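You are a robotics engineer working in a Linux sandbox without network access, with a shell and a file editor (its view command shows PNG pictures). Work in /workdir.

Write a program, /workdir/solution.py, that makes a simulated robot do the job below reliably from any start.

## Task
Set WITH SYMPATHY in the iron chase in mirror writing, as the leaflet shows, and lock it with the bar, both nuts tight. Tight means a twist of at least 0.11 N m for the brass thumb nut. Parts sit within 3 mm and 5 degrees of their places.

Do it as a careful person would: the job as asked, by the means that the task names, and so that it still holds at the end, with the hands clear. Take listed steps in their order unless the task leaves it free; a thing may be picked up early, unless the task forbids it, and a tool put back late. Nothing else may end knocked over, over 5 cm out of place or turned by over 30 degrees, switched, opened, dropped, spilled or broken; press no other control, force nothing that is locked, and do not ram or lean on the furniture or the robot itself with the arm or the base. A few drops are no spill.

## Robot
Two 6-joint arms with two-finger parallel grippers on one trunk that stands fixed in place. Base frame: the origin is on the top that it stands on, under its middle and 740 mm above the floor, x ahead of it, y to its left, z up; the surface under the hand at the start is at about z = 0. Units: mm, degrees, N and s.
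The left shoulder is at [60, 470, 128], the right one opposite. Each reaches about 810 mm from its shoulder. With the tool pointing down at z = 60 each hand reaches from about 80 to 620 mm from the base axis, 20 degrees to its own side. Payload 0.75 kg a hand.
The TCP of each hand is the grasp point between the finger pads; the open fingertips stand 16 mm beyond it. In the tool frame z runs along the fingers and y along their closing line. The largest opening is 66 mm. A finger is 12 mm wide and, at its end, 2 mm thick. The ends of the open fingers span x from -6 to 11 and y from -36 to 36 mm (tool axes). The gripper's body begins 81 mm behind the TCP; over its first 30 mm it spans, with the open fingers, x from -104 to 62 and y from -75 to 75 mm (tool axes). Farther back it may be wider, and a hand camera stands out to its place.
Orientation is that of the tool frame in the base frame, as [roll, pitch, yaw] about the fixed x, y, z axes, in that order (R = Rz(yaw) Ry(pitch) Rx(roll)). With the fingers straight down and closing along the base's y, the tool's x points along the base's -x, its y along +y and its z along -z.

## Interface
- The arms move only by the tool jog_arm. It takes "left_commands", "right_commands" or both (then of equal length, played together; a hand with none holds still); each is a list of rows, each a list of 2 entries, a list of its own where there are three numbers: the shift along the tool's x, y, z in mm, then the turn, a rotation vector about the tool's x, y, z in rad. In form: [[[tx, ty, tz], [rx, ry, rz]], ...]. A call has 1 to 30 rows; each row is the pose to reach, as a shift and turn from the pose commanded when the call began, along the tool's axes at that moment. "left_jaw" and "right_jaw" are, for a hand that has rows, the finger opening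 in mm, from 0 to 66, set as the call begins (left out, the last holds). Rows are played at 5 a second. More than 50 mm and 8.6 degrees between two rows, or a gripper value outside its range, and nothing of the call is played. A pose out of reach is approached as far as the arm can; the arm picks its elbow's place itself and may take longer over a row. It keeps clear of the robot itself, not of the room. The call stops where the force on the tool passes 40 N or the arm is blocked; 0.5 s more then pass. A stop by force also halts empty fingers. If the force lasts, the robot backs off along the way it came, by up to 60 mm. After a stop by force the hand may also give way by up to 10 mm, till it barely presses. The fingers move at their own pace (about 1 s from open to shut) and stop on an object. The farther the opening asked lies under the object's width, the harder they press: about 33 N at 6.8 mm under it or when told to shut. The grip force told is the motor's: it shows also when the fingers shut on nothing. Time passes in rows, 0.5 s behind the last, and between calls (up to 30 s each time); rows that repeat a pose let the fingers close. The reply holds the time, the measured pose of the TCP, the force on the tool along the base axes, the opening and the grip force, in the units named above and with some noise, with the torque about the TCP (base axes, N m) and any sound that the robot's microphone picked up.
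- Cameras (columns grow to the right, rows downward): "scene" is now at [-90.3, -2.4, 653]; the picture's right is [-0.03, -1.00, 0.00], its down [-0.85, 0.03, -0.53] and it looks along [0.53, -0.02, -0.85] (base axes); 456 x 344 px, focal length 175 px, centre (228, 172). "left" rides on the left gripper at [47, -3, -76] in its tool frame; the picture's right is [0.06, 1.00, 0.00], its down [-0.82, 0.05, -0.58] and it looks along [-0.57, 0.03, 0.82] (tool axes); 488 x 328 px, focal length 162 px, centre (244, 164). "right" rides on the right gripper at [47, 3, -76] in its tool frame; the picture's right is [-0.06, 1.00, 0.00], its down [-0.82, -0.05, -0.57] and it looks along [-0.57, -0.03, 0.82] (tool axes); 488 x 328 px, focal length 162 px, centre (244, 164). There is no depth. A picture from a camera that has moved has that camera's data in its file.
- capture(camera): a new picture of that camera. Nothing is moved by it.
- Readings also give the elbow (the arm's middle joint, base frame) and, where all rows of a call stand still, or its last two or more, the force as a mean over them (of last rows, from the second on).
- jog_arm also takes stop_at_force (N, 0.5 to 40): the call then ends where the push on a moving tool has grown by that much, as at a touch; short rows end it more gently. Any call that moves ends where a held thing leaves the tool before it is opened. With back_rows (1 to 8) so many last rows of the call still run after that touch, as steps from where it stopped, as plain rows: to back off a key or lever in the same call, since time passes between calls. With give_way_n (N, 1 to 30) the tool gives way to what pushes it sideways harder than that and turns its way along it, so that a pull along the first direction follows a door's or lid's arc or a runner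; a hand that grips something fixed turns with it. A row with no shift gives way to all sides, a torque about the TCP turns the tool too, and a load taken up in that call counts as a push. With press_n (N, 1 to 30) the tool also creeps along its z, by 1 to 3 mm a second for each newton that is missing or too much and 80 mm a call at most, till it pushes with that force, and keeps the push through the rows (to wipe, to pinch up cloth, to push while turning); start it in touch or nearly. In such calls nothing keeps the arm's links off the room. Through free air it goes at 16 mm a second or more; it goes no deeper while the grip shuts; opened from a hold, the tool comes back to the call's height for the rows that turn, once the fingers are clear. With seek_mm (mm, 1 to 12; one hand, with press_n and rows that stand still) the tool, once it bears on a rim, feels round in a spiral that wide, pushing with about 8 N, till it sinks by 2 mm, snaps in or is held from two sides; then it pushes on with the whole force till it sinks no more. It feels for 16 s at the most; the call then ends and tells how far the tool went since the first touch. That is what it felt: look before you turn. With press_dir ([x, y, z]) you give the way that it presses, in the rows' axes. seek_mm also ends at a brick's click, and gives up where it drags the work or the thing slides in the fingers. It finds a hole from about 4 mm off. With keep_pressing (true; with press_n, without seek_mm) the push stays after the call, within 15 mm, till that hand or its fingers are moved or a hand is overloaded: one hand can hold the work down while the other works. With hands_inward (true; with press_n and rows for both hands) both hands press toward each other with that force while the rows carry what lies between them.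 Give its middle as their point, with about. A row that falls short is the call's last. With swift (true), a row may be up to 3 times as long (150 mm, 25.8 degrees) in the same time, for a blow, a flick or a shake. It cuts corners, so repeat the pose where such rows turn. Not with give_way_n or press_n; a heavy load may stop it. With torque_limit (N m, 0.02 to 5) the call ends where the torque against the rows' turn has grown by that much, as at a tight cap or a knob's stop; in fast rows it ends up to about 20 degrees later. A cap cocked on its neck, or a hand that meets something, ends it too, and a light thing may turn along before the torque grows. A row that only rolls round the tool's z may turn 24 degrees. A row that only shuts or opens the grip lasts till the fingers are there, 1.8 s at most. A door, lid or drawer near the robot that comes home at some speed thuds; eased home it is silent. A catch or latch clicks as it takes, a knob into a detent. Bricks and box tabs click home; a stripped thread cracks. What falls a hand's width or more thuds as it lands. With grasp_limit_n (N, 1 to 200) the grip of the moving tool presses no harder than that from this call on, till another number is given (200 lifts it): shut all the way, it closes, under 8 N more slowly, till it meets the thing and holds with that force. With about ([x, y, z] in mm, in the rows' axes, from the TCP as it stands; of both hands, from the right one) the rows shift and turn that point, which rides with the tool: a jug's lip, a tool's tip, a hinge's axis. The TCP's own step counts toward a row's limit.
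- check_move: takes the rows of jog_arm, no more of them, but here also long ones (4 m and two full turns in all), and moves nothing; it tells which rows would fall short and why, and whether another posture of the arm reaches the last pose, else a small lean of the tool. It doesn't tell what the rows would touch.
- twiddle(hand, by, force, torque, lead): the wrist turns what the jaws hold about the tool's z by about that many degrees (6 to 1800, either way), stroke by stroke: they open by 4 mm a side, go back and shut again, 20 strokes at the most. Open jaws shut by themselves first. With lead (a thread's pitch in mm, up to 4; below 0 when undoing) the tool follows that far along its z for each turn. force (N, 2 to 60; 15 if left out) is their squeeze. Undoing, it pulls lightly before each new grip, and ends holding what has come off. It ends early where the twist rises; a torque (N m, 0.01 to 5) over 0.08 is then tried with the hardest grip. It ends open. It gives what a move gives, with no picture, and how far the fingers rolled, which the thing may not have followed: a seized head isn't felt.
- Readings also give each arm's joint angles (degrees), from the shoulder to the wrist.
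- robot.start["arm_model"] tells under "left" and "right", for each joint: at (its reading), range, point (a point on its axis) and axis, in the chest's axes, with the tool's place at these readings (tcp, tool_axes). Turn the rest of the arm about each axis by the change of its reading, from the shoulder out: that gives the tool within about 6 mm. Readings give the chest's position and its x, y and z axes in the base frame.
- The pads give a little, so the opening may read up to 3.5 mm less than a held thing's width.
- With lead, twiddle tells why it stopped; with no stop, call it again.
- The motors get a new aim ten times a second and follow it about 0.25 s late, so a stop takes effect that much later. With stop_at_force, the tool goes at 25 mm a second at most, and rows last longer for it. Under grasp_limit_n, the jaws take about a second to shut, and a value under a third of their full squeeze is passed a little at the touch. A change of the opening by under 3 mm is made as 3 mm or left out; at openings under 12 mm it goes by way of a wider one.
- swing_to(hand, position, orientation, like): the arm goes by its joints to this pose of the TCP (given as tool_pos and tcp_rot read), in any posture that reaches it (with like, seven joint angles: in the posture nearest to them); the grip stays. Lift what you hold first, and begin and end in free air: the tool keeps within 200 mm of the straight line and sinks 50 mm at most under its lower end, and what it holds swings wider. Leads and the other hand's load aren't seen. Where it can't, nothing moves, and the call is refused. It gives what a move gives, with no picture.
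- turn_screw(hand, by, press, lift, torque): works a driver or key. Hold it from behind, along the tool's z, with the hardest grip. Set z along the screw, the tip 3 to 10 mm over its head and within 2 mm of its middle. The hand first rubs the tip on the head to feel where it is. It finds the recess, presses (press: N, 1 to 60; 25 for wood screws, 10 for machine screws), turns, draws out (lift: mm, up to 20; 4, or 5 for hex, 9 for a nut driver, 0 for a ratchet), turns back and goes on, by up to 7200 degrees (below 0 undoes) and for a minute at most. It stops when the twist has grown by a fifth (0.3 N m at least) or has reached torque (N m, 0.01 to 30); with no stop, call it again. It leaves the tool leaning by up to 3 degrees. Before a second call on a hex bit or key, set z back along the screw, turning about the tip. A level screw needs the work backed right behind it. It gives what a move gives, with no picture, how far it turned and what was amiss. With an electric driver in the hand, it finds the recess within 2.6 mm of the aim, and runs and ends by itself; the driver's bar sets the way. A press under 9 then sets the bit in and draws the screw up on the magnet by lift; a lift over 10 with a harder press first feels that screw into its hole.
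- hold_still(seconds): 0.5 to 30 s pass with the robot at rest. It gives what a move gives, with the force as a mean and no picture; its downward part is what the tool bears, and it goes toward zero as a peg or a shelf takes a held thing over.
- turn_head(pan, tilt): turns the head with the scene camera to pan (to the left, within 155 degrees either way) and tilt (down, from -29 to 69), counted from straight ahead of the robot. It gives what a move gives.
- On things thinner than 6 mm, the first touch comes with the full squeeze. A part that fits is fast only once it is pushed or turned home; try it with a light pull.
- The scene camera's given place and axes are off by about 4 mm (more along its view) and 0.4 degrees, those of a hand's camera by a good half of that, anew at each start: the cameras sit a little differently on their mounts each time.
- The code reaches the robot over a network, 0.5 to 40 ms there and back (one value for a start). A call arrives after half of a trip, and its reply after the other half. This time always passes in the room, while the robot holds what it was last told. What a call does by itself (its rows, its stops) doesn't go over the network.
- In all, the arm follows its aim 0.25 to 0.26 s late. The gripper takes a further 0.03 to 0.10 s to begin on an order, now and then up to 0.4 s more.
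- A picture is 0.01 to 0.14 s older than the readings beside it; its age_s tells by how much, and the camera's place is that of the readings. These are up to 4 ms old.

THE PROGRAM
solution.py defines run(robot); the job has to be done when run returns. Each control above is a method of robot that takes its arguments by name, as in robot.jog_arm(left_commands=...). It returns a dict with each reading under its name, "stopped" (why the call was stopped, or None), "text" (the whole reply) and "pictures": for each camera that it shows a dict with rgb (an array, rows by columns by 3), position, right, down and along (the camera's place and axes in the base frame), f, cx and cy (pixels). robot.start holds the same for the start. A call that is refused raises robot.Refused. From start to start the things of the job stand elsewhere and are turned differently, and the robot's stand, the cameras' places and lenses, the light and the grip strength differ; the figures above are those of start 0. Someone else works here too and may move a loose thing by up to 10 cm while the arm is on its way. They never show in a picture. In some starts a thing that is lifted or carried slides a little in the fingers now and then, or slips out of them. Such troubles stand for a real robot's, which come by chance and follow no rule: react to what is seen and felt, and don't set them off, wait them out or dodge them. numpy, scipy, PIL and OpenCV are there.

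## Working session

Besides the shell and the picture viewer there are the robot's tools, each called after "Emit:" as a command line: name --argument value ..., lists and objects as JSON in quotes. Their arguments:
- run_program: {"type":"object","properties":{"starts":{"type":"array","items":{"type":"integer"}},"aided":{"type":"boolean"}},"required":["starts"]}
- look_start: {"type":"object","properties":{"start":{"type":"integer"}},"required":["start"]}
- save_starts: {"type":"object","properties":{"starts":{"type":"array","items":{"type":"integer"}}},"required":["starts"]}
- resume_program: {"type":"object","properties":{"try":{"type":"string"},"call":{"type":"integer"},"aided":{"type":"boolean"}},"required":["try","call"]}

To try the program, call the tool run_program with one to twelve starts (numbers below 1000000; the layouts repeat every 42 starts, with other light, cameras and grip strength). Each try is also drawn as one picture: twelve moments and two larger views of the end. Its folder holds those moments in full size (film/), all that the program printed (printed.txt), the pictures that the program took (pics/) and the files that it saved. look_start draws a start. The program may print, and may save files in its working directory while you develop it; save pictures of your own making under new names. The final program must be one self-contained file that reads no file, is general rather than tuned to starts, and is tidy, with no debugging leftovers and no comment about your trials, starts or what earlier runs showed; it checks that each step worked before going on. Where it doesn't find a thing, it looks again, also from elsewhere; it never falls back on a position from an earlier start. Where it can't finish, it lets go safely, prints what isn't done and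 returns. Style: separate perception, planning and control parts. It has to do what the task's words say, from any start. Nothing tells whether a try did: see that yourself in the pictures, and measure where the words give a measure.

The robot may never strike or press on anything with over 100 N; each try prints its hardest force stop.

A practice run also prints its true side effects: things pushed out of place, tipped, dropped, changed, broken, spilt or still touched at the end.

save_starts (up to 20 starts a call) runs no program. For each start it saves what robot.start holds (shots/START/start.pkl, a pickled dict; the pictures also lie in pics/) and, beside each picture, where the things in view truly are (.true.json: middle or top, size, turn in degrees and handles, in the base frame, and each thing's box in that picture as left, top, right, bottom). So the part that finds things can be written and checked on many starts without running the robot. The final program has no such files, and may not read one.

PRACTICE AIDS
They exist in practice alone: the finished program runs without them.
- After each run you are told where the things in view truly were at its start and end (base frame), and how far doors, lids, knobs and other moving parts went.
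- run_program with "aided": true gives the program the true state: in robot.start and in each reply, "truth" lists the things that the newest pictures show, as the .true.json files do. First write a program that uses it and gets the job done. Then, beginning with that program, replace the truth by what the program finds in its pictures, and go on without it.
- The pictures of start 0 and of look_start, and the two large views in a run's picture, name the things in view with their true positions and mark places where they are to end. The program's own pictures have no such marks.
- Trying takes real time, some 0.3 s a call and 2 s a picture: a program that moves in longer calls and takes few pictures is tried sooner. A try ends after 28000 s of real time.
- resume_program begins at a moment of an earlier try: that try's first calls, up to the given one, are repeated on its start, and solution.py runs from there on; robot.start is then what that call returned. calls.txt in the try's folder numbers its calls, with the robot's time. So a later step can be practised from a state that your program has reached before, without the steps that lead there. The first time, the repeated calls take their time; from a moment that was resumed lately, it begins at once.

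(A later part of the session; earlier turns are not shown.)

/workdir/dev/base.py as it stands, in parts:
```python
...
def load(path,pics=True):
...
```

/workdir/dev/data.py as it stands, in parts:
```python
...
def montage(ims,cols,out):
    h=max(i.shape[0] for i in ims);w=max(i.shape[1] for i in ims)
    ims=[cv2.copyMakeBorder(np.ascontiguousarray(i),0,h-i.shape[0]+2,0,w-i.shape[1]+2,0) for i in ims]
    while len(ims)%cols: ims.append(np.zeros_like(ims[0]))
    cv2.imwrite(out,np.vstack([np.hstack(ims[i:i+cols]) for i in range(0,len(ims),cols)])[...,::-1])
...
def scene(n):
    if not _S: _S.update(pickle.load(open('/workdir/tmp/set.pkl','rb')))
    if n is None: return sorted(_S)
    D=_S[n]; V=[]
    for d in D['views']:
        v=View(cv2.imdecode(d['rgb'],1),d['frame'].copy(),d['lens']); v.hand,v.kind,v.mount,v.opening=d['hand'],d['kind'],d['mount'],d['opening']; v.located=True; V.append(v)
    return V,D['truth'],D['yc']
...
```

```bash
cd /workdir; cat src/50_chain.py src/70_arm.py; cat dev/xlib.py dev/data.py dev/efit.py dev/devhead.py dev/build.sh dev/x_survey.py; cat tmp/t1.py tmp/mk.py tmp/v.py
```

```text
# ======================================================================================================
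# Planning
# ======================================================================================================

class Chain:
    """An arm's nominal kinematics: waist, shoulder, elbow, forearm roll, wrist pitch and wrist roll."""

    def __init__(self, model, chest):
        points = np.array(model['point']) + chest
        tool = pose(np.array(model['tool_axes']).T, np.array(model['tcp']) + chest)
        self.shoulder = points[1]
        self.lengths = np.linalg.norm(np.diff([points[1], points[3], points[5], tool[:3, 3]], axis=0), axis=1)
        self.start = pose(Rotation.from_matrix(tool[:3, :3]).as_matrix(), tool[:3, 3])
        self.limits = np.delete(model['range'], 2, axis=0).T * DEG
        self.limits[:, 1:3] += (self.solve(self.start) - np.delete(model['at'], 2) * DEG)[1:3]

    def links(self, joints):
        """The tool's pose, and each joint's axis and pivot."""
        waist = rz(joints[0])
        upper = waist @ ry(joints[1])
        fore = upper @ ry(joints[2])
        wrist = fore @ rz(joints[3]) @ ry(joints[4])
        elbow = self.shoulder + self.lengths[0] * upper[:, 2]
        centre = elbow + self.lengths[1] * fore[:, 2]
        return (pose(wrist @ rz(joints[5]), centre + self.lengths[2] * wrist[:, 2]),
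                np.array([UP, waist[:, 1], waist[:, 1], fore[:, 2], wrist[:, 1], wrist[:, 2]]),
                np.array([self.shoulder, self.shoulder, elbow, centre, centre, centre]))

    def forward(self, joints):
        return self.links(joints)[0]

    def solve(self, tool):
        upper, fore, hand = self.lengths
        x, y, z = tool[:3, 3] - hand * tool[:3, 2] - self.shoulder
        bend = (x * x + y * y + z * z - upper ** 2 - fore ** 2) / (2 * upper * fore)
        if abs(bend) > 1:
            return None
        waist, elbow = np.arctan2(y, x), np.arccos(bend)
        shoulder = np.arctan2(np.hypot(x, y), z) - np.arctan2(fore * np.sin(elbow), upper + fore * bend)
        rest = (rz(waist) @ ry(shoulder + elbow)).T @ tool[:3, :3]
        return np.array([waist, shoulder, elbow, np.arctan2(rest[1, 2], rest[0, 2]),
                         np.arccos(np.clip(rest[2, 2], -1, 1)), np.arctan2(rest[2, 1], -rest[2, 0])])

    def slack(self, joints):
        """How far a posture is from the joints' limits, a stretched elbow and a straight wrist."""
        if joints is None:
            return -np.pi
        return min((joints - self.limits[0]).min(), (self.limits[1] - joints).min(),
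                   joints[2] - 12 * DEG, joints[4] - 10 * DEG, 110 * DEG - abs(joints[3]))


# ======================================================================================================
# Control
# ======================================================================================================

class Trouble(Exception):
    """A step didn't go as planned."""


class Arm:
    """Moves one arm to true poses, allowing for its calibration and its joints' sag and friction."""

    def __init__(self, robot, name, base):
        self.robot, self.name = robot, name
        start, picture = robot.start, robot.start['pictures'][name]
        self.chain = Chain(start['arm_model'][name], start['chest position'])
        self.joints, self.opening = self.chain.solve(self.chain.start), start[name + '_opening']
        self.calibration = Calibration(self.chain, base, inverse(self.chain.start) @ reported_pose(picture),
                                       (picture['f'], picture['cx'], picture['cy']), self.joints)
        self.aim = self.joints.copy()
        self.bias = np.zeros(6)
        self.anchor = np.eye(4)
        self.reply = start
        self.in_step = False

    def tool(self):
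        return self.anchor @ self.calibration.tool(self.joints)

    def solve(self, tool):
        return self.calibration.joints(inverse(self.anchor) @ tool)

    def _read(self, reply):
        rotation = Rotation.from_euler('xyz', reply[self.name + '_tcp_rot'], degrees=True).as_matrix()
        joints = self.chain.solve(pose(rotation, reply[self.name + '_tool_pos']))
        self.joints = self.joints if joints is None else joints
        self.opening, self.reply = reply[self.name + '_opening'], reply

    def _lag(self, joints, direction):
        """Where the joints come to rest, counted from their aim, after moving in these directions."""
        load = np.sin(joints[1])
        sag = np.array([0, 0.6 + 0.65 * load, 0.52, 0, -0.04, 0])
        friction = np.array([0.13, 0.44 + 0.47 * load, 0.38, 0.13, 0.19, 0.18])
        return (sag - direction * friction) * DEG + self.bias

    def resume_aim(self):
        """After a stop the commanded pose isn't known; this sets it anew where the arm stands."""
        aim = self.joints - self._lag(self.joints, 0)
        frame = self.chain.forward(aim)
        angles = Rotation.from_matrix(frame[:3, :3]).as_euler('xyz', degrees=True)
        try:
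            self._read(self.robot.swing_to(hand=self.name, position=frame[:3, 3].tolist(), orientation=angles.tolist()))
            self.aim, self.in_step = aim, True
        except self.robot.Refused:
            pass

    def play(self, aims, **options):
        """Plays a list of joint aims as rows."""
        for first in range(0, len(aims), 30):
            batch = aims[first:first + 30]
            origin = inverse(self.chain.forward(self.aim))
            steps = [origin @ self.chain.forward(aim) for aim in batch]
            rows = [[step[:3, 3].tolist(), turn_vector(step[:3, :3]).tolist()] for step in steps]
            self._read(self.robot.jog_arm(**{self.name + '_commands': rows}, **options))
            self.aim = batch[-1]
            if self.reply['stopped'] or 'out of reach' in self.reply['text']:
                self.aim, self.in_step = self.joints, False
                raise Trouble(f"the {self.name} arm was stopped: {self.reply['stopped'] or 'out of reach'}")

    def follow(self, path, step=70.0, free=True, rest=0, **options):
        """Goes through the postures of a path, at most step mm a row, starting and ending gently."""
        corners = [self.joints] + list(path)
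        dense = np.vstack([np.linspace(a, b, 10, endpoint=False) for a, b in zip(corners, corners[1:])] + [corners[-1]])
        frames = [self.chain.forward(joints) for joints in dense]
        gaps = np.array([difference(b, a) for a, b in zip(frames, frames[1:])])
        lengths = np.maximum(np.linalg.norm(gaps[:, :3], axis=1), 230 * np.linalg.norm(gaps[:, 3:], axis=1))
        along = np.r_[0, np.cumsum(lengths + 1e-6)]
        count = int(np.ceil(along[-1] / step + 0.8))
        speeds = np.minimum(1, np.minimum(np.arange(1, count + 1) * 0.6, np.arange(count, 0, -1) * 0.4))
        marks = np.cumsum(speeds) / speeds.sum() * along[-1]
        postures = np.array([np.interp(marks, along, column) for column in dense.T]).T
        direction, aims = np.zeros(6), []
        for before, after in zip([self.joints] + list(postures), postures):
            direction = np.clip(direction + (after - before) / (0.08 * DEG), -1, 1)
            aims.append(after - self._lag(after, direction))
        self.play(aims + aims[-1:] * rest, swift=step > 22, **options)
        if free:
            moved = np.abs(direction) > 0.9
            self.bias += 0.3 * moved * np.clip(self.joints - postures[-1], -0.5 * DEG, 0.5 * DEG)

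    def line(self, target):
        """The postures along the straight way from the tool's pose to a target."""
        start = self.tool()
        gap = difference(target, start)
        count = 1 + int(max(np.linalg.norm(gap[:3]) / 15, np.linalg.norm(gap[3:]) / (8 * DEG)))
        path = [self.solve(nudged(start, gap * i / count)) for i in range(1, count + 1)]
        if any(joints is None for joints in path):
            raise Trouble(f'the {self.name} arm cannot reach that far')
        return path

    def miss(self, target, lever=60.0):
        gap = difference(target, self.tool())
        return max(np.linalg.norm(gap[:3]), lever * np.linalg.norm(gap[3:]))

    def settle(self, target, tolerance, tries=8):
        """Closes in on a near pose: joints that are well off are made to slip, the others to creep."""
        goal = self.solve(target)
        for _ in range(tries):
            if goal is None or self.miss(target) < tolerance:
                break
            before = self.joints
            error = goal - before
            push = np.clip(error / (0.1 * DEG), -1, 1)
            kick = goal - self._lag(goal, push)
            self.play([kick, kick, goal - self._lag(goal, 0)])
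            self.bias += 0.4 * (np.abs(push) == 1) * np.clip(self.joints - goal, -0.3 * DEG, 0.3 * DEG)
        return self.miss(target)

    def hold(self, rows=1, **options):
        self.play([self.aim] * rows, **options)

    def set_jaw(self, width, rows=1, **options):
        self.hold(rows, **{self.name + '_jaw': float(np.clip(width, 0, 66))}, **options)

    def look(self, learn=True):
        """Takes a hand picture; where the mat places it, that also corrects the tool's pose nearby."""
        view = self.calibration.locate(self.robot.capture(camera=self.name)['pictures'][self.name], learn)
        self.joints = view.joints
        self.anchor = view.frame @ inverse(self.calibration.tool(view.joints) @ self.calibration.mount)
        view.hand, view.opening, view.mount = self.name, self.opening, self.calibration.mount
        return view
def setup(robot):
    mat=find_mat(robot.start['pictures']['scene'])
    arms=[Arm(robot,n,inverse(mat)) for n in ('left','right')]
    for a in arms: a.resume_aim(); park(a)
    robot.turn_head(pan=150,tilt=-20); robot.capture(camera='scene')
    a=arms[0]
    for x,y,yaw in ((-20,330,-50),(60,260,20),(-80,200,-20),(60,130,-60),(0,0,0),(-60,60,-90),(40,100,60)):
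        a.follow([a.solve(pose(tool_down(yaw*DEG),(x,y,130)))],rest=1); snap(a,'survey')
    return arms
def park(a):
    a.follow([a.chain.solve(pose(tool_down(0),a.chain.shoulder+[250,0,90]))])
def snap(a,kind,learn=True):
    v=a.look(learn); a.robot.note('view',hand=a.name,frame=v.frame,lens=v.lens,located=v.located,kind=kind,mount=v.mount,opening=v.opening); return v
def rep(a,label,T=None):
    r=a.reply; t=a.tool()
    say(label,'t',r['clock'],'tool',t[:3,3],'' if T is None else difference(t,T)*[1,1,1,57.3,57.3,57.3],'F',r[a.name+'_wrist_force'],r[a.name+'_torque'],'o',r[a.name+'_opening'],r[a.name+'_grasp_force'],'q-aim',(a.joints-a.aim)/DEG,[l for l in r['text'].split('\n') if not l.startswith(('left_','right_','clock','chest','head','left joints','right joints'))])
def truth(a,*names):
    r=a.robot.hold_still(seconds=0.5); a._read(r)
    for t in r.get('truth',[]):
        if any(n in t['name'] for n in names): say('   ',t['name'],np.array(t['centre'])-[340,135,0],t['yaw'],t['tilt'],{k:v for k,v in t.items() if k not in ('name','centre','size','yaw','tilt')})
def down(x,y,tip,yaw,xoff=2): return pose(tool_down(yaw*DEG),(x,y,tip))@shift(-xoff,0,-16)
import sys; sys.path.insert(0,'/workdir/dev')
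from sol import *
from base import load
import glob,pickle,os
np.set_printoptions(precision=2,suppress=True,linewidth=200)
def dataset(d):
    L=load(d); st=L[0][2]; views=[]; fingers=[]; calib={}; last=None
    yc=None
    for n,k,r in L:
        if n=='capture': last=r['pictures'].get(k['camera'])
        if n=='note:view':
            v=View(last['rgb'],k['frame'],k['lens']); v.hand=k['hand']; v.kind=k['kind']; v.located=k['located']; v.opening=k.get('opening',66.); v.mount=k.get('mount'); views.append(v)
        if n=='note:fingers': fingers.append(dict(k,rgb=last['rgb']))
        if n=='note:calib': calib[k['hand']]=k
    for v in views:
        if v.mount is None and v.hand in calib: v.mount=calib[v.hand]['mount']
    yc=min((-65,-15,35,85,135,235),key=lambda y:abs(y-find_y(st)))
    truth=[dict(t,centre=np.array(t['centre'])-[340,yc,0]) for t in st.get('truth',[])]
    return dict(views=views,fingers=fingers,calib=calib,truth=truth,yc=yc,start=st)
def find_y(st):
    return [t for t in st['truth'] if 'chase' in t['name']][0]['centre'][1]
def ortho(v,x0,x1,y0,y1,z,s=6):
    xs=np.arange(x1,x0,-1/s); ys=np.arange(y1,y0,-1/s)
    P=np.stack([*np.meshgrid(xs,ys,indexing='ij'),np.full((len(xs),len(ys)),z)],-1)
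    uv=(v.project(P)-.5).astype(np.float32)
    return cv2.remap(v.rgb,uv[...,0],uv[...,1],cv2.INTER_CUBIC)
def montage(ims,cols,out):
    h=max(i.shape[0] for i in ims);w=max(i.shape[1] for i in ims)
    ims=[cv2.copyMakeBorder(np.ascontiguousarray(i),0,h-i.shape[0]+2,0,w-i.shape[1]+2,0) for i in ims]
    while len(ims)%cols: ims.append(np.zeros_like(ims[0]))
    cv2.imwrite(out,np.vstack([np.hstack(ims[i:i+cols]) for i in range(0,len(ims),cols)])[...,::-1])
_S={}
def scene(n):
    if not _S: _S.update(pickle.load(open('/workdir/tmp/set.pkl','rb')))
    if n is None: return sorted(_S)
    D=_S[n]; V=[]
    for d in D['views']:
        v=View(cv2.imdecode(d['rgb'],1),d['frame'].copy(),d['lens']); v.hand,v.kind,v.mount,v.opening=d['hand'],d['kind'],d['mount'],d['opening']; v.located=True; V.append(v)
    return V,D['truth'],D['yc']
def crop(v,p,mm,size=150,rgb=None):
    p=np.array(p,float); u=v.project(p); d=((p-v.frame[:3,3])@v.frame[:3,2]); s=size/2/(mm*v.lens[0]/d)
    M=np.array([[-s,0,size/2+s*(u[0]-.5)],[0,-s,size/2+s*(u[1]-.5)]]); return cv2.warpAffine(v.rgb if rgb is None else rgb,M,(size,size),flags=cv2.INTER_CUBIC)
from data import *
from scipy.optimize import least_squares
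def fingermask(v):
    if not hasattr(v,'fm'):
        g=cv2.GaussianBlur(v.rgb,(0,0),1).max(-1)<52
        m=np.zeros(g.shape,np.uint8); m[128:]=1
        cv2.fillPoly(m,[np.array([[196,128],[290,128],[345,328],[150,328]])],0)
        v.fm=m>0
    return v.fm
def seg(a,b,n=12,m=0.08):
    a,b=np.array(a,float),np.array(b,float); t=np.linspace(m,1-m,n)[:,None]
    return a+(b-a)*t, np.tile(unit(b-a),(n,1))
def circ(c,r,n=24):
    a=np.arange(n)*2*np.pi/n; d=np.c_[np.cos(a),np.sin(a),0*a]
    return np.array(c)+r*d, np.c_[-d[:,1],d[:,0],0*a]
def fit(model,p0,views,ranges=(4,3,2,1.5,1.5),thr=0.03,maxd=220):
    """model(p,eye)-> points,tangents,valid"""
    p=np.array(p0,float)
    for R in ranges:
        obs=[]
        for v in views:
            if not hasattr(v,'lg'): v.lg=cv2.GaussianBlur(np.sqrt(v.rgb.astype(np.float32)/255),(0,0),0.6)
            P,T,ok=model(p,v.frame[:3,3]); u=v.project(P); t=unit(v.project(P+T*.1)-u); n=np.c_[t[:,1],-t[:,0]]
            ok=ok&(u>4).all(1)&(u[:,0]<484)&(u[:,1]<324)&(np.linalg.norm(P-v.frame[:3,3],axis=1)<maxd)
            ui=np.clip(u,0,[487,327]).astype(int); ok&=~fingermask(v)[ui[:,1],ui[:,0]]
            s=np.arange(-R-.5,R+.51,.25)
            prof=0
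            for k in (-1.5,0,1.5):
                q=(u[:,None]+n[:,None]*s[None,:,None]+t[:,None]*k-.5).astype(np.float32)
                prof=prof+cv2.remap(v.lg,q[...,0],q[...,1],cv2.INTER_CUBIC)/3
            g=np.linalg.norm(prof[:,4:]-prof[:,:-4],axis=-1); j=g.argmax(1); ok&=(g.max(1)>thr)&(j>0)&(j<g.shape[1]-1)
            obs.append((v,ok,(u*n).sum(1)+s[2:-2][j],n))
        def res(p): return np.concatenate([((v.project(model(p,v.frame[:3,3])[0])*n).sum(1)-d)[ok] for v,ok,d,n in obs]+[(p-p0)*.02])
        r=least_squares(res,p,loss='cauchy',f_scale=.5); p=r.x
    return p,np.sqrt(np.diag(np.linalg.inv(r.jac.T@r.jac)))*.5,np.median(np.abs(r.fun)),len(r.fun)
def draw(v,P,c,r,s):
    u=v.project(np.array(c,float)); M=np.array([[-s,0,s*(u[0]+r-.5)-.5],[0,-s,s*(u[1]+r-.5)-.5]]); im=cv2.warpAffine(v.rgb,M,(int(2*r*s),int(2*r*s)),flags=cv2.INTER_CUBIC)
    for q in (u+r-v.project(P))*s: cv2.circle(im,(int(q[0]),int(q[1])),1,(255,0,0),-1)
    return im


import sys, time, pickle
sys.path.insert(0, '/workdir/dev')
from base import Logged
np.set_printoptions(precision=2, suppress=True, linewidth=200)
cv2.setNumThreads(1)
_log = open('dev.txt', 'w', buffering=1)
def say(*a): print(*a, file=_log)
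#!/bin/bash
# build.sh [devmain.py] : solution.py = src/*.py (+ dev main); also dev/sol.py for offline use
cd /workdir; cat src/*.py > dev/sol.py
if [ -n "$1" ]; then cat src/*.py dev/devhead.py "$1" > solution.py; else cat src/*.py > solution.py; fi
python3 -c "import ast;ast.parse(open('solution.py').read())"
def run(robot):
    t0=time.time(); c0=time.process_time()
    robot=Logged(robot); rng=np.random.default_rng(1)
    mat=find_mat(robot.start['pictures']['scene']); say('mat',mat[:2,3],heading(mat)/DEG)
    arms=[Arm(robot,n,inverse(mat)) for n in ('left','right')]
    def park(a):
        a.follow([a.chain.solve(pose(tool_down(0),a.chain.shoulder+[250,0,90]))])
    for a in arms: a.resume_aim(); park(a)
    robot.capture(camera='scene')
    st=[]
    for i,y in enumerate(np.linspace(-400,400,7)):
        for j,x in enumerate((-140,-20,100)[::1 if i%2 else -1]):
            st.append((x,y,[(50,0),(-50,-15),(10,12),(-15,0),(100,0),(-100,-10)][(i*4+j)%6]))
    for a in arms:
        mine=[]
        for x,y,(yaw,tilt) in st:
            d=[np.hypot(*(b.calibration.shoulder[:2,3]-[x,y])) for b in arms]
            if arms[int(np.argmin(d))] is a:
                for dy in (0,30,-30,60,-60):
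                    q=a.solve(pose(tool_down((yaw+dy)*DEG,tilt*DEG),(x,y,130)))
                    if a.chain.slack(q)>5*DEG and min(d)>170: mine.append((q,x,y)); break
                else: say('skip',x,y)
        if a.name=='left': mine=mine[::-1]
        mine.sort(key=lambda m:0 if m[1]>-100 and abs(m[2])>390 else 1)
        for q,x,y in mine:
            a.follow([q],rest=1); v=a.look(); robot.note('view',hand=a.name,frame=v.frame,lens=v.lens,located=v.located,kind='survey')
            say(a.name,x,round(y),v.located,len(a.calibration.sightings),difference(a.tool(),a.calibration.tool(a.joints))*[1,1,1,57,57,57],(a.joints-q)/DEG,a.bias/DEG)
        c=a.calibration; say(c.values[:6]/DEG,c.values[6:12]*100,c.values[12:15],c.values[15:18]/DEG,c.values[18:21],c.values[21:24]/DEG,c.values[24:]); say('mount sd',np.sqrt(np.diag(c.covariance))[18:21])
        # close-ups of true things, for shapes
        a.anchor=np.eye(4); n=0
        for t in sorted(robot.start['truth'],key=lambda t:t['centre'][1]):
            p=apply(inverse(mat),t['centre']); d=[np.hypot(*(b.calibration.shoulder[:2,3]-p[:2])) for b in arms]
            if arms[int(np.argmin(d))] is not a or min(d)<190: continue
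            for k in range(20):
                yaw=rng.uniform(-150,150)*DEG; T=pose(tool_down(yaw),(p[0],p[1],72))@shift(-rng.uniform(5,30))
                q=a.solve(T)
                if a.chain.slack(q)>5*DEG and abs(q[5]-a.joints[5])<110*DEG and T[0,3]<150: break
            else: continue
            a.follow([q]); 
            m0=a.miss(T); c1=a.reply['clock']; m=a.settle(T,0.6,6 if n%2 else 1); n+=1
            v=a.look(); robot.note('view',hand=a.name,frame=v.frame,lens=v.lens,located=v.located,kind='close')
            say('close',t['name'],v.located,'miss',round(m0,1),round(m,1),'t',round(a.reply['clock']-c1,1),difference(a.tool(),a.calibration.tool(a.joints))*[1,1,1,57,57,57],a.bias/DEG)
            a.anchor=np.eye(4)
        say(c.values[:6]/DEG,c.values[6:12]*100,c.values[12:15],c.values[15:18]/DEG,c.values[18:21],c.values[21:24]/DEG,c.values[24:]); say('mount sd',np.sqrt(np.diag(c.covariance))[18:21])
        a.follow(a.line(shift(z=60)@a.tool())); park(a)
        for w in (48,32,16,66): a.set_jaw(w,4); robot.capture(camera=a.name); robot.note('fingers',hand=a.name,opening=a.opening,mount=c.mount,lens=c.lens)
        robot.note('calib',hand=a.name,values=c.values,mount=c.mount,lens=c.lens,mat=mat)
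    print('wall',round(time.time()-t0),'cpu',round(time.process_time()-c0))
import sys; sys.path.insert(0,'dev')
from efit import *
B=pickle.load(open('tmp/boxes.pkl','rb')); acc={}; s=8
X,Y=np.meshgrid((np.arange(48*s)+.5)/s-24,17-(np.arange(34*s)+.5)/s)
last=None
for n,name,p,z0 in B:
    if 'strip' in name: continue
    if n!=last: V,T,yc=scene(n); last=n
    F=pose(rz(p[2]/30),(p[0],p[1],z0+23))
    for v in V:
        e=v.frame[:3,3]-F[:3,3]; d=np.linalg.norm(e); u=v.project(F[:3,3])
        if d>200 or e[2]/d<.8 or not(25<u[0]<463 and 25<u[1]<110) or -e@v.frame[:3,2]<30: continue
        uv=(v.project(apply(F,np.stack([X,Y,0*X],-1)))-.5).astype(np.float32)
        im=cv2.remap(v.rgb.astype(np.float32),uv[...,0],uv[...,1],cv2.INTER_CUBIC)
        f=im[...,0]*.5+im[...,1]*.5-im[...,2]; inside=(abs(X)<p[3]/2-.5)&(abs(Y)<14.4)
        lo,hi=np.percentile(f[inside],[8,80]); w=(100/d)**6
        a=acc.setdefault(name,[0,0,0]); a[0]=a[0]+w*np.clip((f-lo)/(hi-lo),-.2,1.2); a[1]+=w; a[2]+=1
tm={k:a[0]/a[1] for k,a in acc.items()}; print({k:a[2] for k,a in acc.items()})
pickle.dump(tm,open('tmp/glyph0.pkl','wb'))
ims=[]
for k,t in tm.items():
    im=np.uint8(np.clip(t,0,1)*255)[...,None].repeat(3,-1); im[17*s]=(255,0,0); im[:,24*s]=(255,0,0); ims.append(im)
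montage(ims,5,'tmp/m.png')
import sys; sys.path.insert(0,'dev')
from data import *
out={}
for d in sorted(glob.glob('runs/009*')+glob.glob('runs/010*')):
    D=dataset(d)
    if not D['calib']: continue
    out[int(d.split('start')[1])]=dict(truth=D['truth'],yc=D['yc'],views=[dict(rgb=cv2.imencode('.png',v.rgb)[1],frame=v.frame,lens=v.lens,hand=v.hand,kind=v.kind,mount=v.mount,opening=66.) for v in D['views']])
pickle.dump(out,open('tmp/set.pkl','wb'))
import sys,cv2,numpy as np
# usage: v.py out scale cols files...
out,sc,cols=sys.argv[1],float(sys.argv[2]),int(sys.argv[3])
ims=[]
for f in sys.argv[4:]:
    im=cv2.imread(f)
    if 'scene' not in f and 'film' not in f: im=im[::-1,::-1]
    im=cv2.resize(im,None,fx=sc,fy=sc,interpolation=cv2.INTER_CUBIC)
    cv2.putText(im,f.split('/')[-1][:-4],(4,14),0,.5,(0,255,255),1)
    ims.append(im)
h=max(i.shape[0] for i in ims);w=max(i.shape[1] for i in ims)
ims=[cv2.copyMakeBorder(i,0,h-i.shape[0],0,w-i.shape[1],0) for i in ims]
while len(ims)%cols: ims.append(np.zeros_like(ims[0]))
cv2.imwrite(out,np.vstack([np.hstack(ims[i:i+cols]) for i in range(0,len(ims),cols)]))
```

```bash
cd /workdir; ls shots/0 shots/0/pics; python3 -c "
import json
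d=json.load(open('shots/13/pics/000_scene.true.json'))
print(json.dumps(d)[:3000])
"; ls runs/010_start36; cat dev/x_bar0.py dev/x_nut0.py
```

```text
shots/0:
pics
start.pkl

shots/0/pics:
000_left.json
000_left.png
000_left.true.json
000_right.json
000_right.png
000_right.true.json
000_scene.json
000_scene.png
000_scene.true.json
{"time_s": 0.0, "things": [{"name": "iron chase", "centre": [298.0, 35.0, 26.0], "size": [199.0, 131.0, 30.0], "yaw": -90.0, "tilt": 0, "foot_top_z": [11.0, 41.0], "box": [211, 119, 265, 155]}, {"name": "butterfly block", "centre": [179.0, -154.0, 18.0], "size": [44.0, 30.0, 23.0], "yaw": -57.0, "tilt": 15, "foot_top_z": [0.0, 35.0], "box": [276, 164, 291, 176]}, {"name": "letter w block", "centre": [188.0, 310.0, 18.0], "size": [29.0, 30.0, 23.0], "yaw": -174.0, "tilt": 38, "foot_top_z": [0.0, 36.0], "box": [161, 146, 171, 154]}, {"name": "letter i block", "centre": [310.0, -151.0, 23.0], "size": [12.0, 30.0, 23.0], "yaw": -96.0, "tilt": 0, "foot_top_z": [11.0, 34.0], "box": [282, 135, 287, 145]}, {"name": "letter t block", "centre": [168.0, 200.0, 10.0], "size": [19.0, 30.0, 23.0], "yaw": 143.0, "tilt": 90, "foot_top_z": [0.0, 19.0], "box": [187, 155, 197, 164]}, {"name": "letter h block", "centre": [158.0, -232.0, 12.0], "size": [22.0, 30.0, 23.0], "yaw": 60.0, "tilt": 0, "foot_top_z": [0.0, 23.0], "box": [298, 174, 309, 185]}, {"name": "butterfly block", "centre": [181.0, 388.0, 18.0], "size": [44.0, 30.0, 23.0], "yaw": -128.0, "tilt": 16, "foot_top_z": [0.0, 36.0], "box": [139, 142, 154, 156]}, {"name": "letter s block", "centre": [301.0, 165.0, 23.0], "size": [18.0, 30.0, 23.0], "yaw": -110.0, "tilt": 0, "foot_top_z": [11.0, 34.0], "box": [203, 126, 211, 136]}, {"name": "letter y block", "centre": [467.0, -240.0, 23.0], "size": [21.0, 30.0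, 23.0], "yaw": 71.0, "tilt": 0, "foot_top_z": [11.0, 34.0], "box": [303, 107, 312, 117]}, {"name": "letter m block", "centre": [306.0, 210.0, 23.0], "size": [27.0, 30.0, 23.0], "yaw": -73.0, "tilt": 0, "foot_top_z": [11.0, 34.0], "box": [193, 124, 201, 133]}, {"name": "letter p block", "centre": [251.0, -396.0, 10.0], "size": [20.0, 30.0, 23.0], "yaw": 102.0, "tilt": 90, "foot_top_z": [0.0, 20.0], "box": [340, 159, 352, 169]}, {"name": "letter a block", "centre": [249.0, 425.0, 23.0], "size": [23.0, 30.0, 23.0], "yaw": -17.0, "tilt": 0, "foot_top_z": [11.0, 34.0], "box": [137, 128, 148, 137]}, {"name": "letter t block", "centre": [312.0, -332.0, 23.0], "size": [19.0, 30.0, 23.0], "yaw": -67.0, "tilt": 0, "foot_top_z": [11.0, 34.0], "box": [326, 142, 336, 151]}, {"name": "letter h block", "centre": [176.0, 102.0, 11.0], "size": [22.0, 30.0, 23.0], "yaw": 24.0, "tilt": 90, "foot_top_z": [0.0, 22.0], "box": [212, 157, 221, 166]}, {"name": "letter y block", "centre": [187.0, -347.0, 18.0], "size": [21.0, 30.0, 23.0], "yaw": 46.0, "tilt": 25, "foot_top_z": [0.0, 36.0], "box": [329, 172, 341, 181]}, {"name": "spacing strip", "centre": [444.0, 314.0, 18.0], "size": [171.0, 14.0, 13.0], "yaw": -88.0, "tilt": 0, "foot_top_z": [11.0, 24.0], "box": [163, 96, 201, 104]}]}
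calls.txt
dev.txt
film
film.png
log.pkl
pics
printed.txt
solution.py
def run(robot):
    robot=Logged(robot); a,b=setup(robot)
    G=down(71.8,0.2,16,-90); a.follow([a.solve(shift(z=50)@G)],left_jaw=36); snap(a,'pre'); a.follow(a.line(shift(z=14)@G),15); rep(a,'pre',shift(z=14)@G)
    a.follow(a.line(G),6); rep(a,'at',G); a.set_jaw(0,6); rep(a,'shut',G); snap(a,'held',False); held=inverse(a.tool())@pose(None,(71.8,0.2,26))
    U=shift(z=70)@G; a.follow(a.line(U),15,rest=2); rep(a,'up',U); snap(a,'held',False); truth(a,'bar')
    for z in (70,55,46):
        P=pose(None,(-89.9,0.2,z+15))@inverse(held); a.follow(a.line(P),15,rest=1); snap(a,'over',False); rep(a,'over',P)
    a.settle(P,0.5,8); rep(a,'settled',P); snap(a,'over',False); truth(a,'bar')
    for z in (42,38,34,30,27):
        P=pose(None,(-89.9,0.2,z+15))@inverse(held); a.follow(a.line(P),3,free=False); rep(a,f'z{z}',P)
    snap(a,'over',False); truth(a,'bar','chase')
    a.set_jaw(36,4); rep(a,'open'); a.follow(a.line(shift(z=60)@a.tool()),15); snap(a,'after'); truth(a,'bar','chase')
    G=down(-43.8,272.3,22,-30,0); a.follow([a.solve(shift(z=50)@G)],left_jaw=40); snap(a,'pre'); a.follow(a.line(shift(z=14)@G),15); a.settle(shift(z=14)@G,0.7,5); rep(a,'pre',shift(z=14)@G)
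    a.follow(a.line(G),6); rep(a,'at',G); a.set_jaw(0,6); rep(a,'shut',G); snap(a,'held',False); held=inverse(a.tool())@pose(a.tool()[:3,:3],(-43.8,272.3,32))
    say('held',held[:3,3]); held[1,3]=0
    U=shift(z=70)@G; a.follow(a.line(U),15,rest=2); snap(a,'held',False)
    for z in (70,55,45):
        P=pose(tool_down(-60*DEG),(-89.9,55.2,z+21))@inverse(held); a.follow(a.line(P),15,rest=1); snap(a,'over',False); rep(a,'over',P)
    a.settle(P,0.5,8); rep(a,'settled',P); truth(a,'nut')
    for z in (42,39,36):
        P=pose(tool_down(-60*DEG),(-89.9,55.2,z+21))@inverse(held); a.follow(a.line(P),3,free=False); rep(a,f'z{z}',P)
    snap(a,'over',False); truth(a,'nut')
    for i in range(3):
        r=robot.twiddle(hand='left',by=1080,lead=1.0,torque=0.2); a._read(r); rep(a,'twiddle'); snap(a,'over',False); truth(a,'nut','bar')
    a.resume_aim(); a.follow(a.line(shift(z=60)@a.tool()),15); snap(a,'after'); truth(a,'bar','chase','nut')
def run(robot):
    robot=Logged(robot); a,b=setup(robot)
    G=down(-43.8,272.3,14,-30,1); a.follow([a.solve(shift(z=60)@G)],left_jaw=40); snap(a,'pre'); a.follow(a.line(shift(z=22)@G),15); a.settle(shift(z=22)@G,0.7,5); rep(a,'pre',shift(z=22)@G)
    a.follow(a.line(G),6); rep(a,'at',G); a.set_jaw(0,6); rep(a,'shut',G); snap(a,'held',False); held=inverse(a.tool())@pose(a.tool()[:3,:3],(-43.8,272.3,32))
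    say('held',held[:3,3]); held[1,3]=0
    U=shift(z=70)@G; a.follow(a.line(U),15,rest=2); snap(a,'held',False)
    for z in (70,55,45):
        P=pose(tool_down(-60*DEG),(-89.9,55.2,z+21))@inverse(held); a.follow(a.line(P),15,rest=1); snap(a,'over',False); rep(a,'over',P)
    a.settle(P,0.5,8); rep(a,'settled',P); truth(a,'nut')
    for z in (42,39,37):
        P=pose(tool_down(-60*DEG),(-89.9,55.2,z+21))@inverse(held); a.follow(a.line(P),3,free=False); rep(a,f'z{z}',P)
    snap(a,'over',False); truth(a,'nut')
    for i in range(3):
        r=robot.twiddle(hand='left',by=720,lead=1.0,torque=0.2); a._read(r); rep(a,'twiddle'); snap(a,'over',False); truth(a,'nut')
    a.resume_aim(); a.follow(a.line(shift(z=60)@a.tool()),15); snap(a,'after'); truth(a,'chase','nut')
```

```bash
cd /workdir; cat > tmp/t.py <<'E'
import sys; sys.path.insert(0,'dev')
from data import *
V,T,yc=scene(13)
print(len(V),yc,[v.kind[0] for v in V])
for t in T: print(t['name'],t['centre'],t['yaw'],t['tilt'])
montage([v.rgb[::-1,::-1] for v in V if v.kind=='survey'][:12],3,'tmp/m.png')
E
python3 tmp/t.py; cat dev/base.py | head -90
```

```text
34 35 ['s', 's', 's', 's', 's', 's', 's', 's', 's', 's', 's', 'c', 'c', 'c', 'c', 'c', 'c', 'c', 'c', 's', 's', 's', 's', 's', 's', 's', 's', 's', 'c', 'c', 'c', 'c', 'c', 'c']
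iron chase [-42.   0.  26.] -90.0 0
butterfly block [-161. -189.   18.] -57.0 15
letter w block [-152.  275.   18.] -174.0 38
letter i block [ -30. -186.   23.] -96.0 0
letter t block [-172.  165.   10.] 143.0 90
letter h block [-182. -267.   12.] 60.0 0
butterfly block [-159.  353.   18.] -128.0 16
letter s block [-39. 130.  23.] -110.0 0
letter y block [ 127. -275.   23.] 71.0 0
letter m block [-34. 175.  23.] -73.0 0
letter p block [ -89. -431.   10.] 102.0 90
letter a block [-91. 390.  23.] -17.0 0
letter t block [ -28. -367.   23.] -67.0 0
letter h block [-164.   67.   11.] 24.0 90
letter y block [-153. -382.   18.] 46.0 25
spacing strip [104. 279.  18.] -88.0 0
import numpy as np, pickle, time, cv2, os
from scipy.spatial.transform import Rotation as Rot
D=np.pi/180
def rx(a): c,s=np.cos(a),np.sin(a); return np.array([[1,0,0],[0,c,-s],[0,s,c]])
def ry(a): c,s=np.cos(a),np.sin(a); return np.array([[c,0,s],[0,1,0],[-s,0,c]])
def rz(a): c,s=np.cos(a),np.sin(a); return np.array([[c,-s,0],[s,c,0],[0,0,1]])
def pose(R=None,p=(0,0,0)):
    T=np.eye(4)
    if R is not None: T[:3,:3]=R
    T[:3,3]=p; return T
def inv(T): return pose(T[:3,:3].T,-T[:3,:3].T@T[:3,3])
def rotvec(R): return Rot.from_matrix(R).as_rotvec()
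def expm(v): return Rot.from_rotvec(v).as_matrix()
def down(yaw=0,tilt=0,side=0): return rz(yaw*D)@ry(np.pi-tilt*D)@rx(side*D)
def read_pose(r,h): return pose(Rot.from_euler('xyz',r[h+'_tcp_rot'],degrees=True).as_matrix(),r[h+'_tool_pos'])
def cam_pose(p):
    R=np.array([p['right'],p['down'],p['along']],float).T
    u,_,v=np.linalg.svd(R); return pose(u@v,p['position'])
class Kin:
    def __init__(s,start,h):
        m=start['arm_model'][h]; P=np.array(m['point'])+start['chest position']
        s.sh=P[1]; s.l1=np.linalg.norm(P[3]-P[1]); s.l2=np.linalg.norm(P[5]-P[3]); s.l3=np.linalg.norm(np.array(m['tcp'])+start['chest position']-P[5])
        s.lo=np.array([-175,-104+11.31,2-11.31,-175,-105,-175])*D; s.hi=np.array([175,70+11.31,178-11.31,175,126,175])*D
    def frames(s,q):
        R1=rz(q[0]); R2=R1@ry(q[1]); R3=R2@ry(q[2]); R4=R3@rz(q[3]); R5=R4@ry(q[4]); R6=R5@rz(q[5])
        e=s.sh+s.l1*R2[:,2]; w=e+s.l2*R3[:,2]
        return pose(R6,w+s.l3*R6[:,2]),np.array([R1[:,2],R1[:,1],R1[:,1],R3[:,2],R4[:,1],R5[:,2]]),np.array([s.sh,s.sh,e,w,w,w])
    def fk(s,q): return s.frames(q)[0]
    def jac(s,q):
        T,a,p=s.frames(q); return np.vstack([np.cross(a,T[:3,3]-p).T,a.T])
    def ik(s,T):
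        w=T[:3,3]-s.l3*T[:3,2]-s.sh; r=np.hypot(w[0],w[1]); d=np.linalg.norm(w)
        c=(d*d-s.l1**2-s.l2**2)/(2*s.l1*s.l2)
        if abs(c)>1: return None
        q3=np.arccos(c); q1=np.arctan2(w[1],w[0]); q2=np.arctan2(r,w[2])-np.arctan2(s.l2*np.sin(q3),s.l1+s.l2*c)
        M=(rz(q1)@ry(q2+q3)).T@T[:3,:3]
        return np.array([q1,q2,q3,np.arctan2(M[1,2],M[0,2]),np.arccos(np.clip(M[2,2],-1,1)),np.arctan2(M[2,1],-M[2,0])])
class Logged:
    """wraps robot; appends every call to log.pkl (pictures by file index)"""
    def __init__(s,robot):
        s._r=robot; s.start=robot.start; s.Refused=robot.Refused; s._f=open('log.pkl','wb'); s._n=0; s._dump('start',{},robot.start)
    def _dump(s,n,k,r):
        if isinstance(r,dict):
            r={a:b for a,b in r.items()}
            if 'pictures' in r: r['pictures']={c:{a:(cv2.imencode('.png',b)[1] if a=='rgb' else b) for a,b in p.items()} for c,p in r['pictures'].items()}
        pickle.dump((n,k,r),s._f); s._f.flush()
    def note(s,name,**k): s._dump('note:'+name,k,None)
    def __getattr__(s,name):
        def f(**k):
            try: r=getattr(s._r,name)(**k)
            except s.Refused as e:
                s._dump('refused:'+name,k,str(e)); raise
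            s._dump(name,k,r); return r
        return f
def load(path,pics=True):
    out=[]
    with open(path+'/log.pkl','rb') as f:
        while True:
            try: n,k,r=pickle.load(f)
            except (EOFError,pickle.UnpicklingError): break
            if pics and isinstance(r,dict):
                for p in r.get('pictures',{}).values(): p['rgb']=cv2.imdecode(p['rgb'],1)
            out.append((n,k,r))
    return out
class Arm0:
    def __init__(s,robot,h):
        s.r=robot; s.h=h; s.k=Kin(robot.start,h); s.cmd=None
    def swing(s,T):
        r=s.r.swing_to(hand=s.h,position=[float(v) for v in T[:3,3]],orientation=[float(v) for v in Rot.from_matrix(T[:3,:3]).as_euler('xyz',degrees=True)])
        s.cmd=T; s.r.note('cmd',h=s.h,T=T); return r
    def rows(s,Ts,**k):
        r=None
        for i in range(0,len(Ts),30):
            rows=[]
            for T in Ts[i:i+30]:
                d=inv(s.cmd)@T; rows.append([d[:3,3].tolist(),rotvec(d[:3,:3]).tolist()])
            r=s.r.jog_arm(**{s.h+'_commands':rows},**k); s.cmd=Ts[i:i+30][-1]; s.r.note('cmd',h=s.h,T=s.cmd)
        return r
    def go(s,T,step=45,turn=8,**k):
        a,b=s.k.ik(s.cmd),s.k.ik(T); n=1
        while True:
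            Ts=[s.k.fk(a+(b-a)*i/n) for i in range(n+1)]
            ds=[inv(x)@y for x,y in zip(Ts,Ts[1:])]
            if max(np.linalg.norm(d[:3,3]) for d in ds)<step and max(np.linalg.norm(rotvec(d[:3,:3])) for d in ds)<turn*D: break
            n+=1
        return s.rows(Ts[1:],**k)
    def jaw(s,w,n=5,**k): return s.rows([s.cmd]*n,**{s.h+'_jaw':w},**k)
```

View /workdir/tmp/m.png

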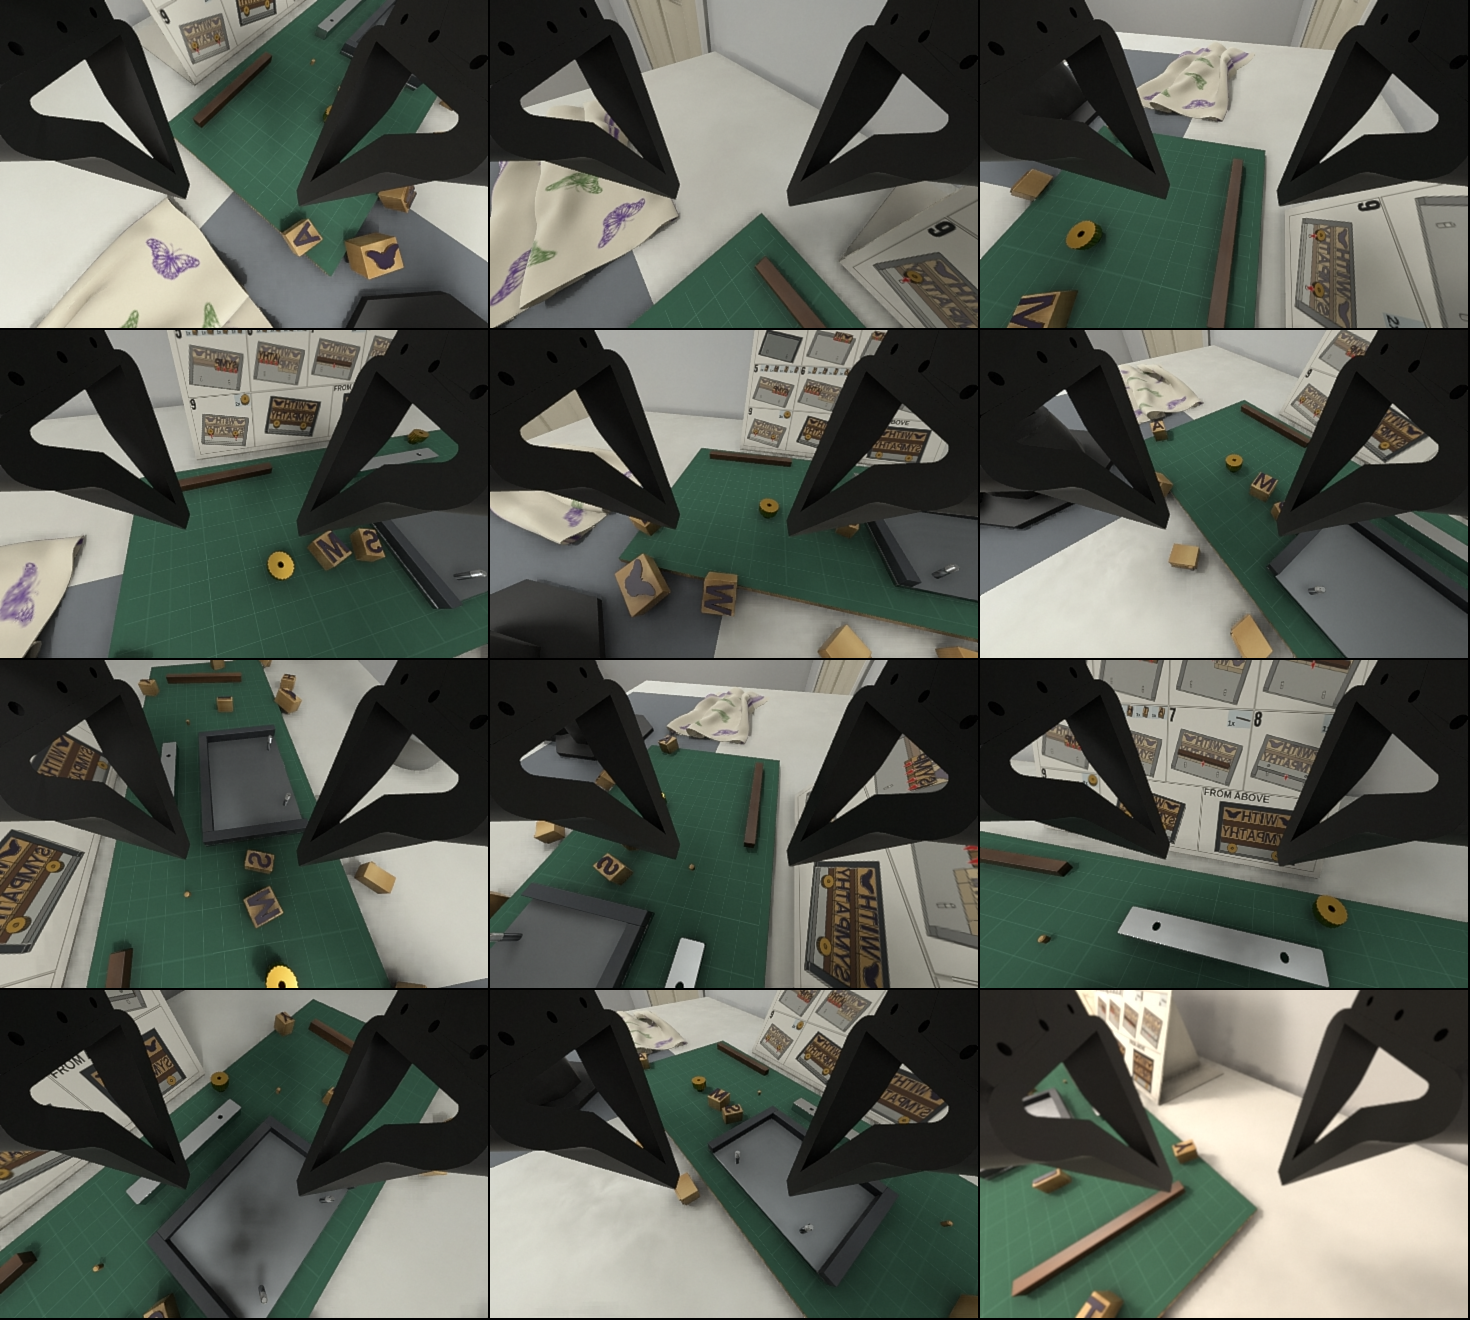

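View /workdir/start0/pics/000_scene.png

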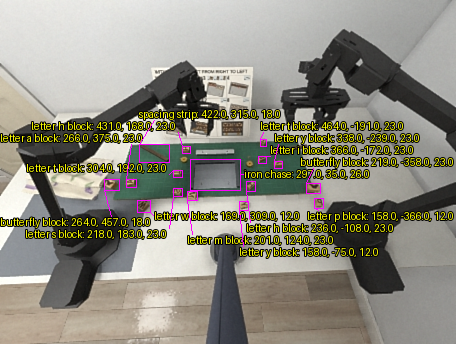

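```bash
cd /workdir; cat > tmp/t.py <<'E'
import sys; sys.path.insert(0,'dev')
from data import *
import json,collections
B=pickle.load(open('tmp/boxes.pkl','rb'))
for n,name,p,z0 in B:
    if 'butter' in name: print(n,p,z0)
tl=collections.Counter(); seen={}
for s in range(42):
    S={}
    for c in ('scene','left','right'):
        for t in json.load(open(f'shots/{s}/pics/000_{c}.true.json'))['things']: S[(t['name'],tuple(t['centre']))]=t
    yc=[t for t in S.values() if 'chase' in t['name']][0]['centre'][1]
    for t in S.values():
        if 'block' in t['name']: tl[int(round(t['tilt']/10)*10)]+=1
    print(s,yc,' '.join(f"{t['name'].split()[-1]}({t['centre'][0]-340:.0f},{t['centre'][1]-yc:.0f},{t['centre'][2]:.0f},y{t['yaw']:.0f},t{t['tilt']})" for t in S.values() if 'block' not in t['name'] and 'chase' not in t['name']))
print(sorted(tl.items()))
E
python3 tmp/t.py
```

```text
0 [-120.8  -392.48  -51.37   44.21   29.84   20.68] 11.0
7 [-183.06 -242.95  -22.09   44.07   30.07   20.45] 0.0
19 [ -85.8  -298.6    53.42   44.48   30.06   20.64] 11.0
25 [-37.54 318.63  -1.18  44.67  30.32  19.81] 11.0
36 [-126.73 -155.77  -63.19   44.77   29.67   20.69] 11.0
37 [-182.97 -225.92  -59.51   44.05   29.57   20.9 ] 0.0
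37 [-88.28 382.97   3.45  44.39  21.14  20.79] 11.0
38 [-168.79  -14.12   71.66   43.82   29.5    21.72] 0.0
38 [-68.76 335.26 -88.6   44.44  30.17  20.69] 11.0
41 [-169.87  333.46   58.48   44.4    30.02   20.26] 0.0
0 35.0 strip(82,280,18,y-123,t0)
1 35.0 strip(122,277,18,y-146,t0)
2 85.0 strip(41,350,18,y-111,t0)
3 235.0 strip(43,378,18,y168,t0)
4 135.0 strip(104,327,18,y-165,t0)
5 35.0 strip(33,354,18,y101,t0)
6 85.0 strip(115,304,18,y65,t0)
7 135.0 strip(103,249,18,y175,t0)
8 -15.0 strip(87,295,18,y-29,t0)
9 -15.0 strip(48,390,18,y171,t0)
10 35.0 strip(82,298,18,y132,t0)
11 135.0 strip(75,328,18,y-109,t0)
12 35.0 strip(60,329,18,y-78,t0)
13 35.0 strip(104,279,18,y-88,t0)
14 35.0 strip(60,343,18,y-94,t0)
15 135.0 strip(70,382,18,y176,t0)
16 35.0 strip(23,316,18,y179,t0)
17 235.0 strip(60,355,18,y61,t0)
18 235.0 strip(98,358,18,y-148,t0)
19 235.0 strip(93,365,18,y11,t0)
20 35.0 strip(133,261,18,y8,t0)
21 135.0 strip(112,341,18,y165,t0)
22 235.0 strip(92,282,18,y-25,t0)
23 35.0 strip(100,365,18,y-128,t0)
24 135.0 strip(83,309,18,y-137,t0)
25 34.0 strip(57,341,18,y-88,t0)
26 235.0 strip(81,370,18,y-40,t0)
27 35.0 strip(45,290,18,y-90,t0)
28 135.0 strip(52,324,18,y-163,t0)
29 -65.0 strip(125,323,18,y-10,t0)
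30 -15.0 strip(102,254,18,y169,t0)
31 -15.0 strip(77,309,18,y49,t0)
32 35.0 strip(54,364,18,y-28,t0)
33 35.0 strip(98,298,18,y-30,t0)
34 -15.0 strip(120,302,18,y171,t0)
35 135.0 strip(106,265,18,y8,t0)
36 -15.0 strip(118,356,18,y112,t0)
37 -76.0 strip(118,271,18,y-3,t0)
38 135.0 strip(77,352,18,y-38,t0)
39 135.0 strip(106,343,18,y48,t0)
40 135.0 strip(75,326,18,y-81,t0)
41 35.0 strip(106,316,18,y-52,t0)
[(0, 503), (10, 2), (20, 33), (30, 12), (40, 1), (90, 37)]
```

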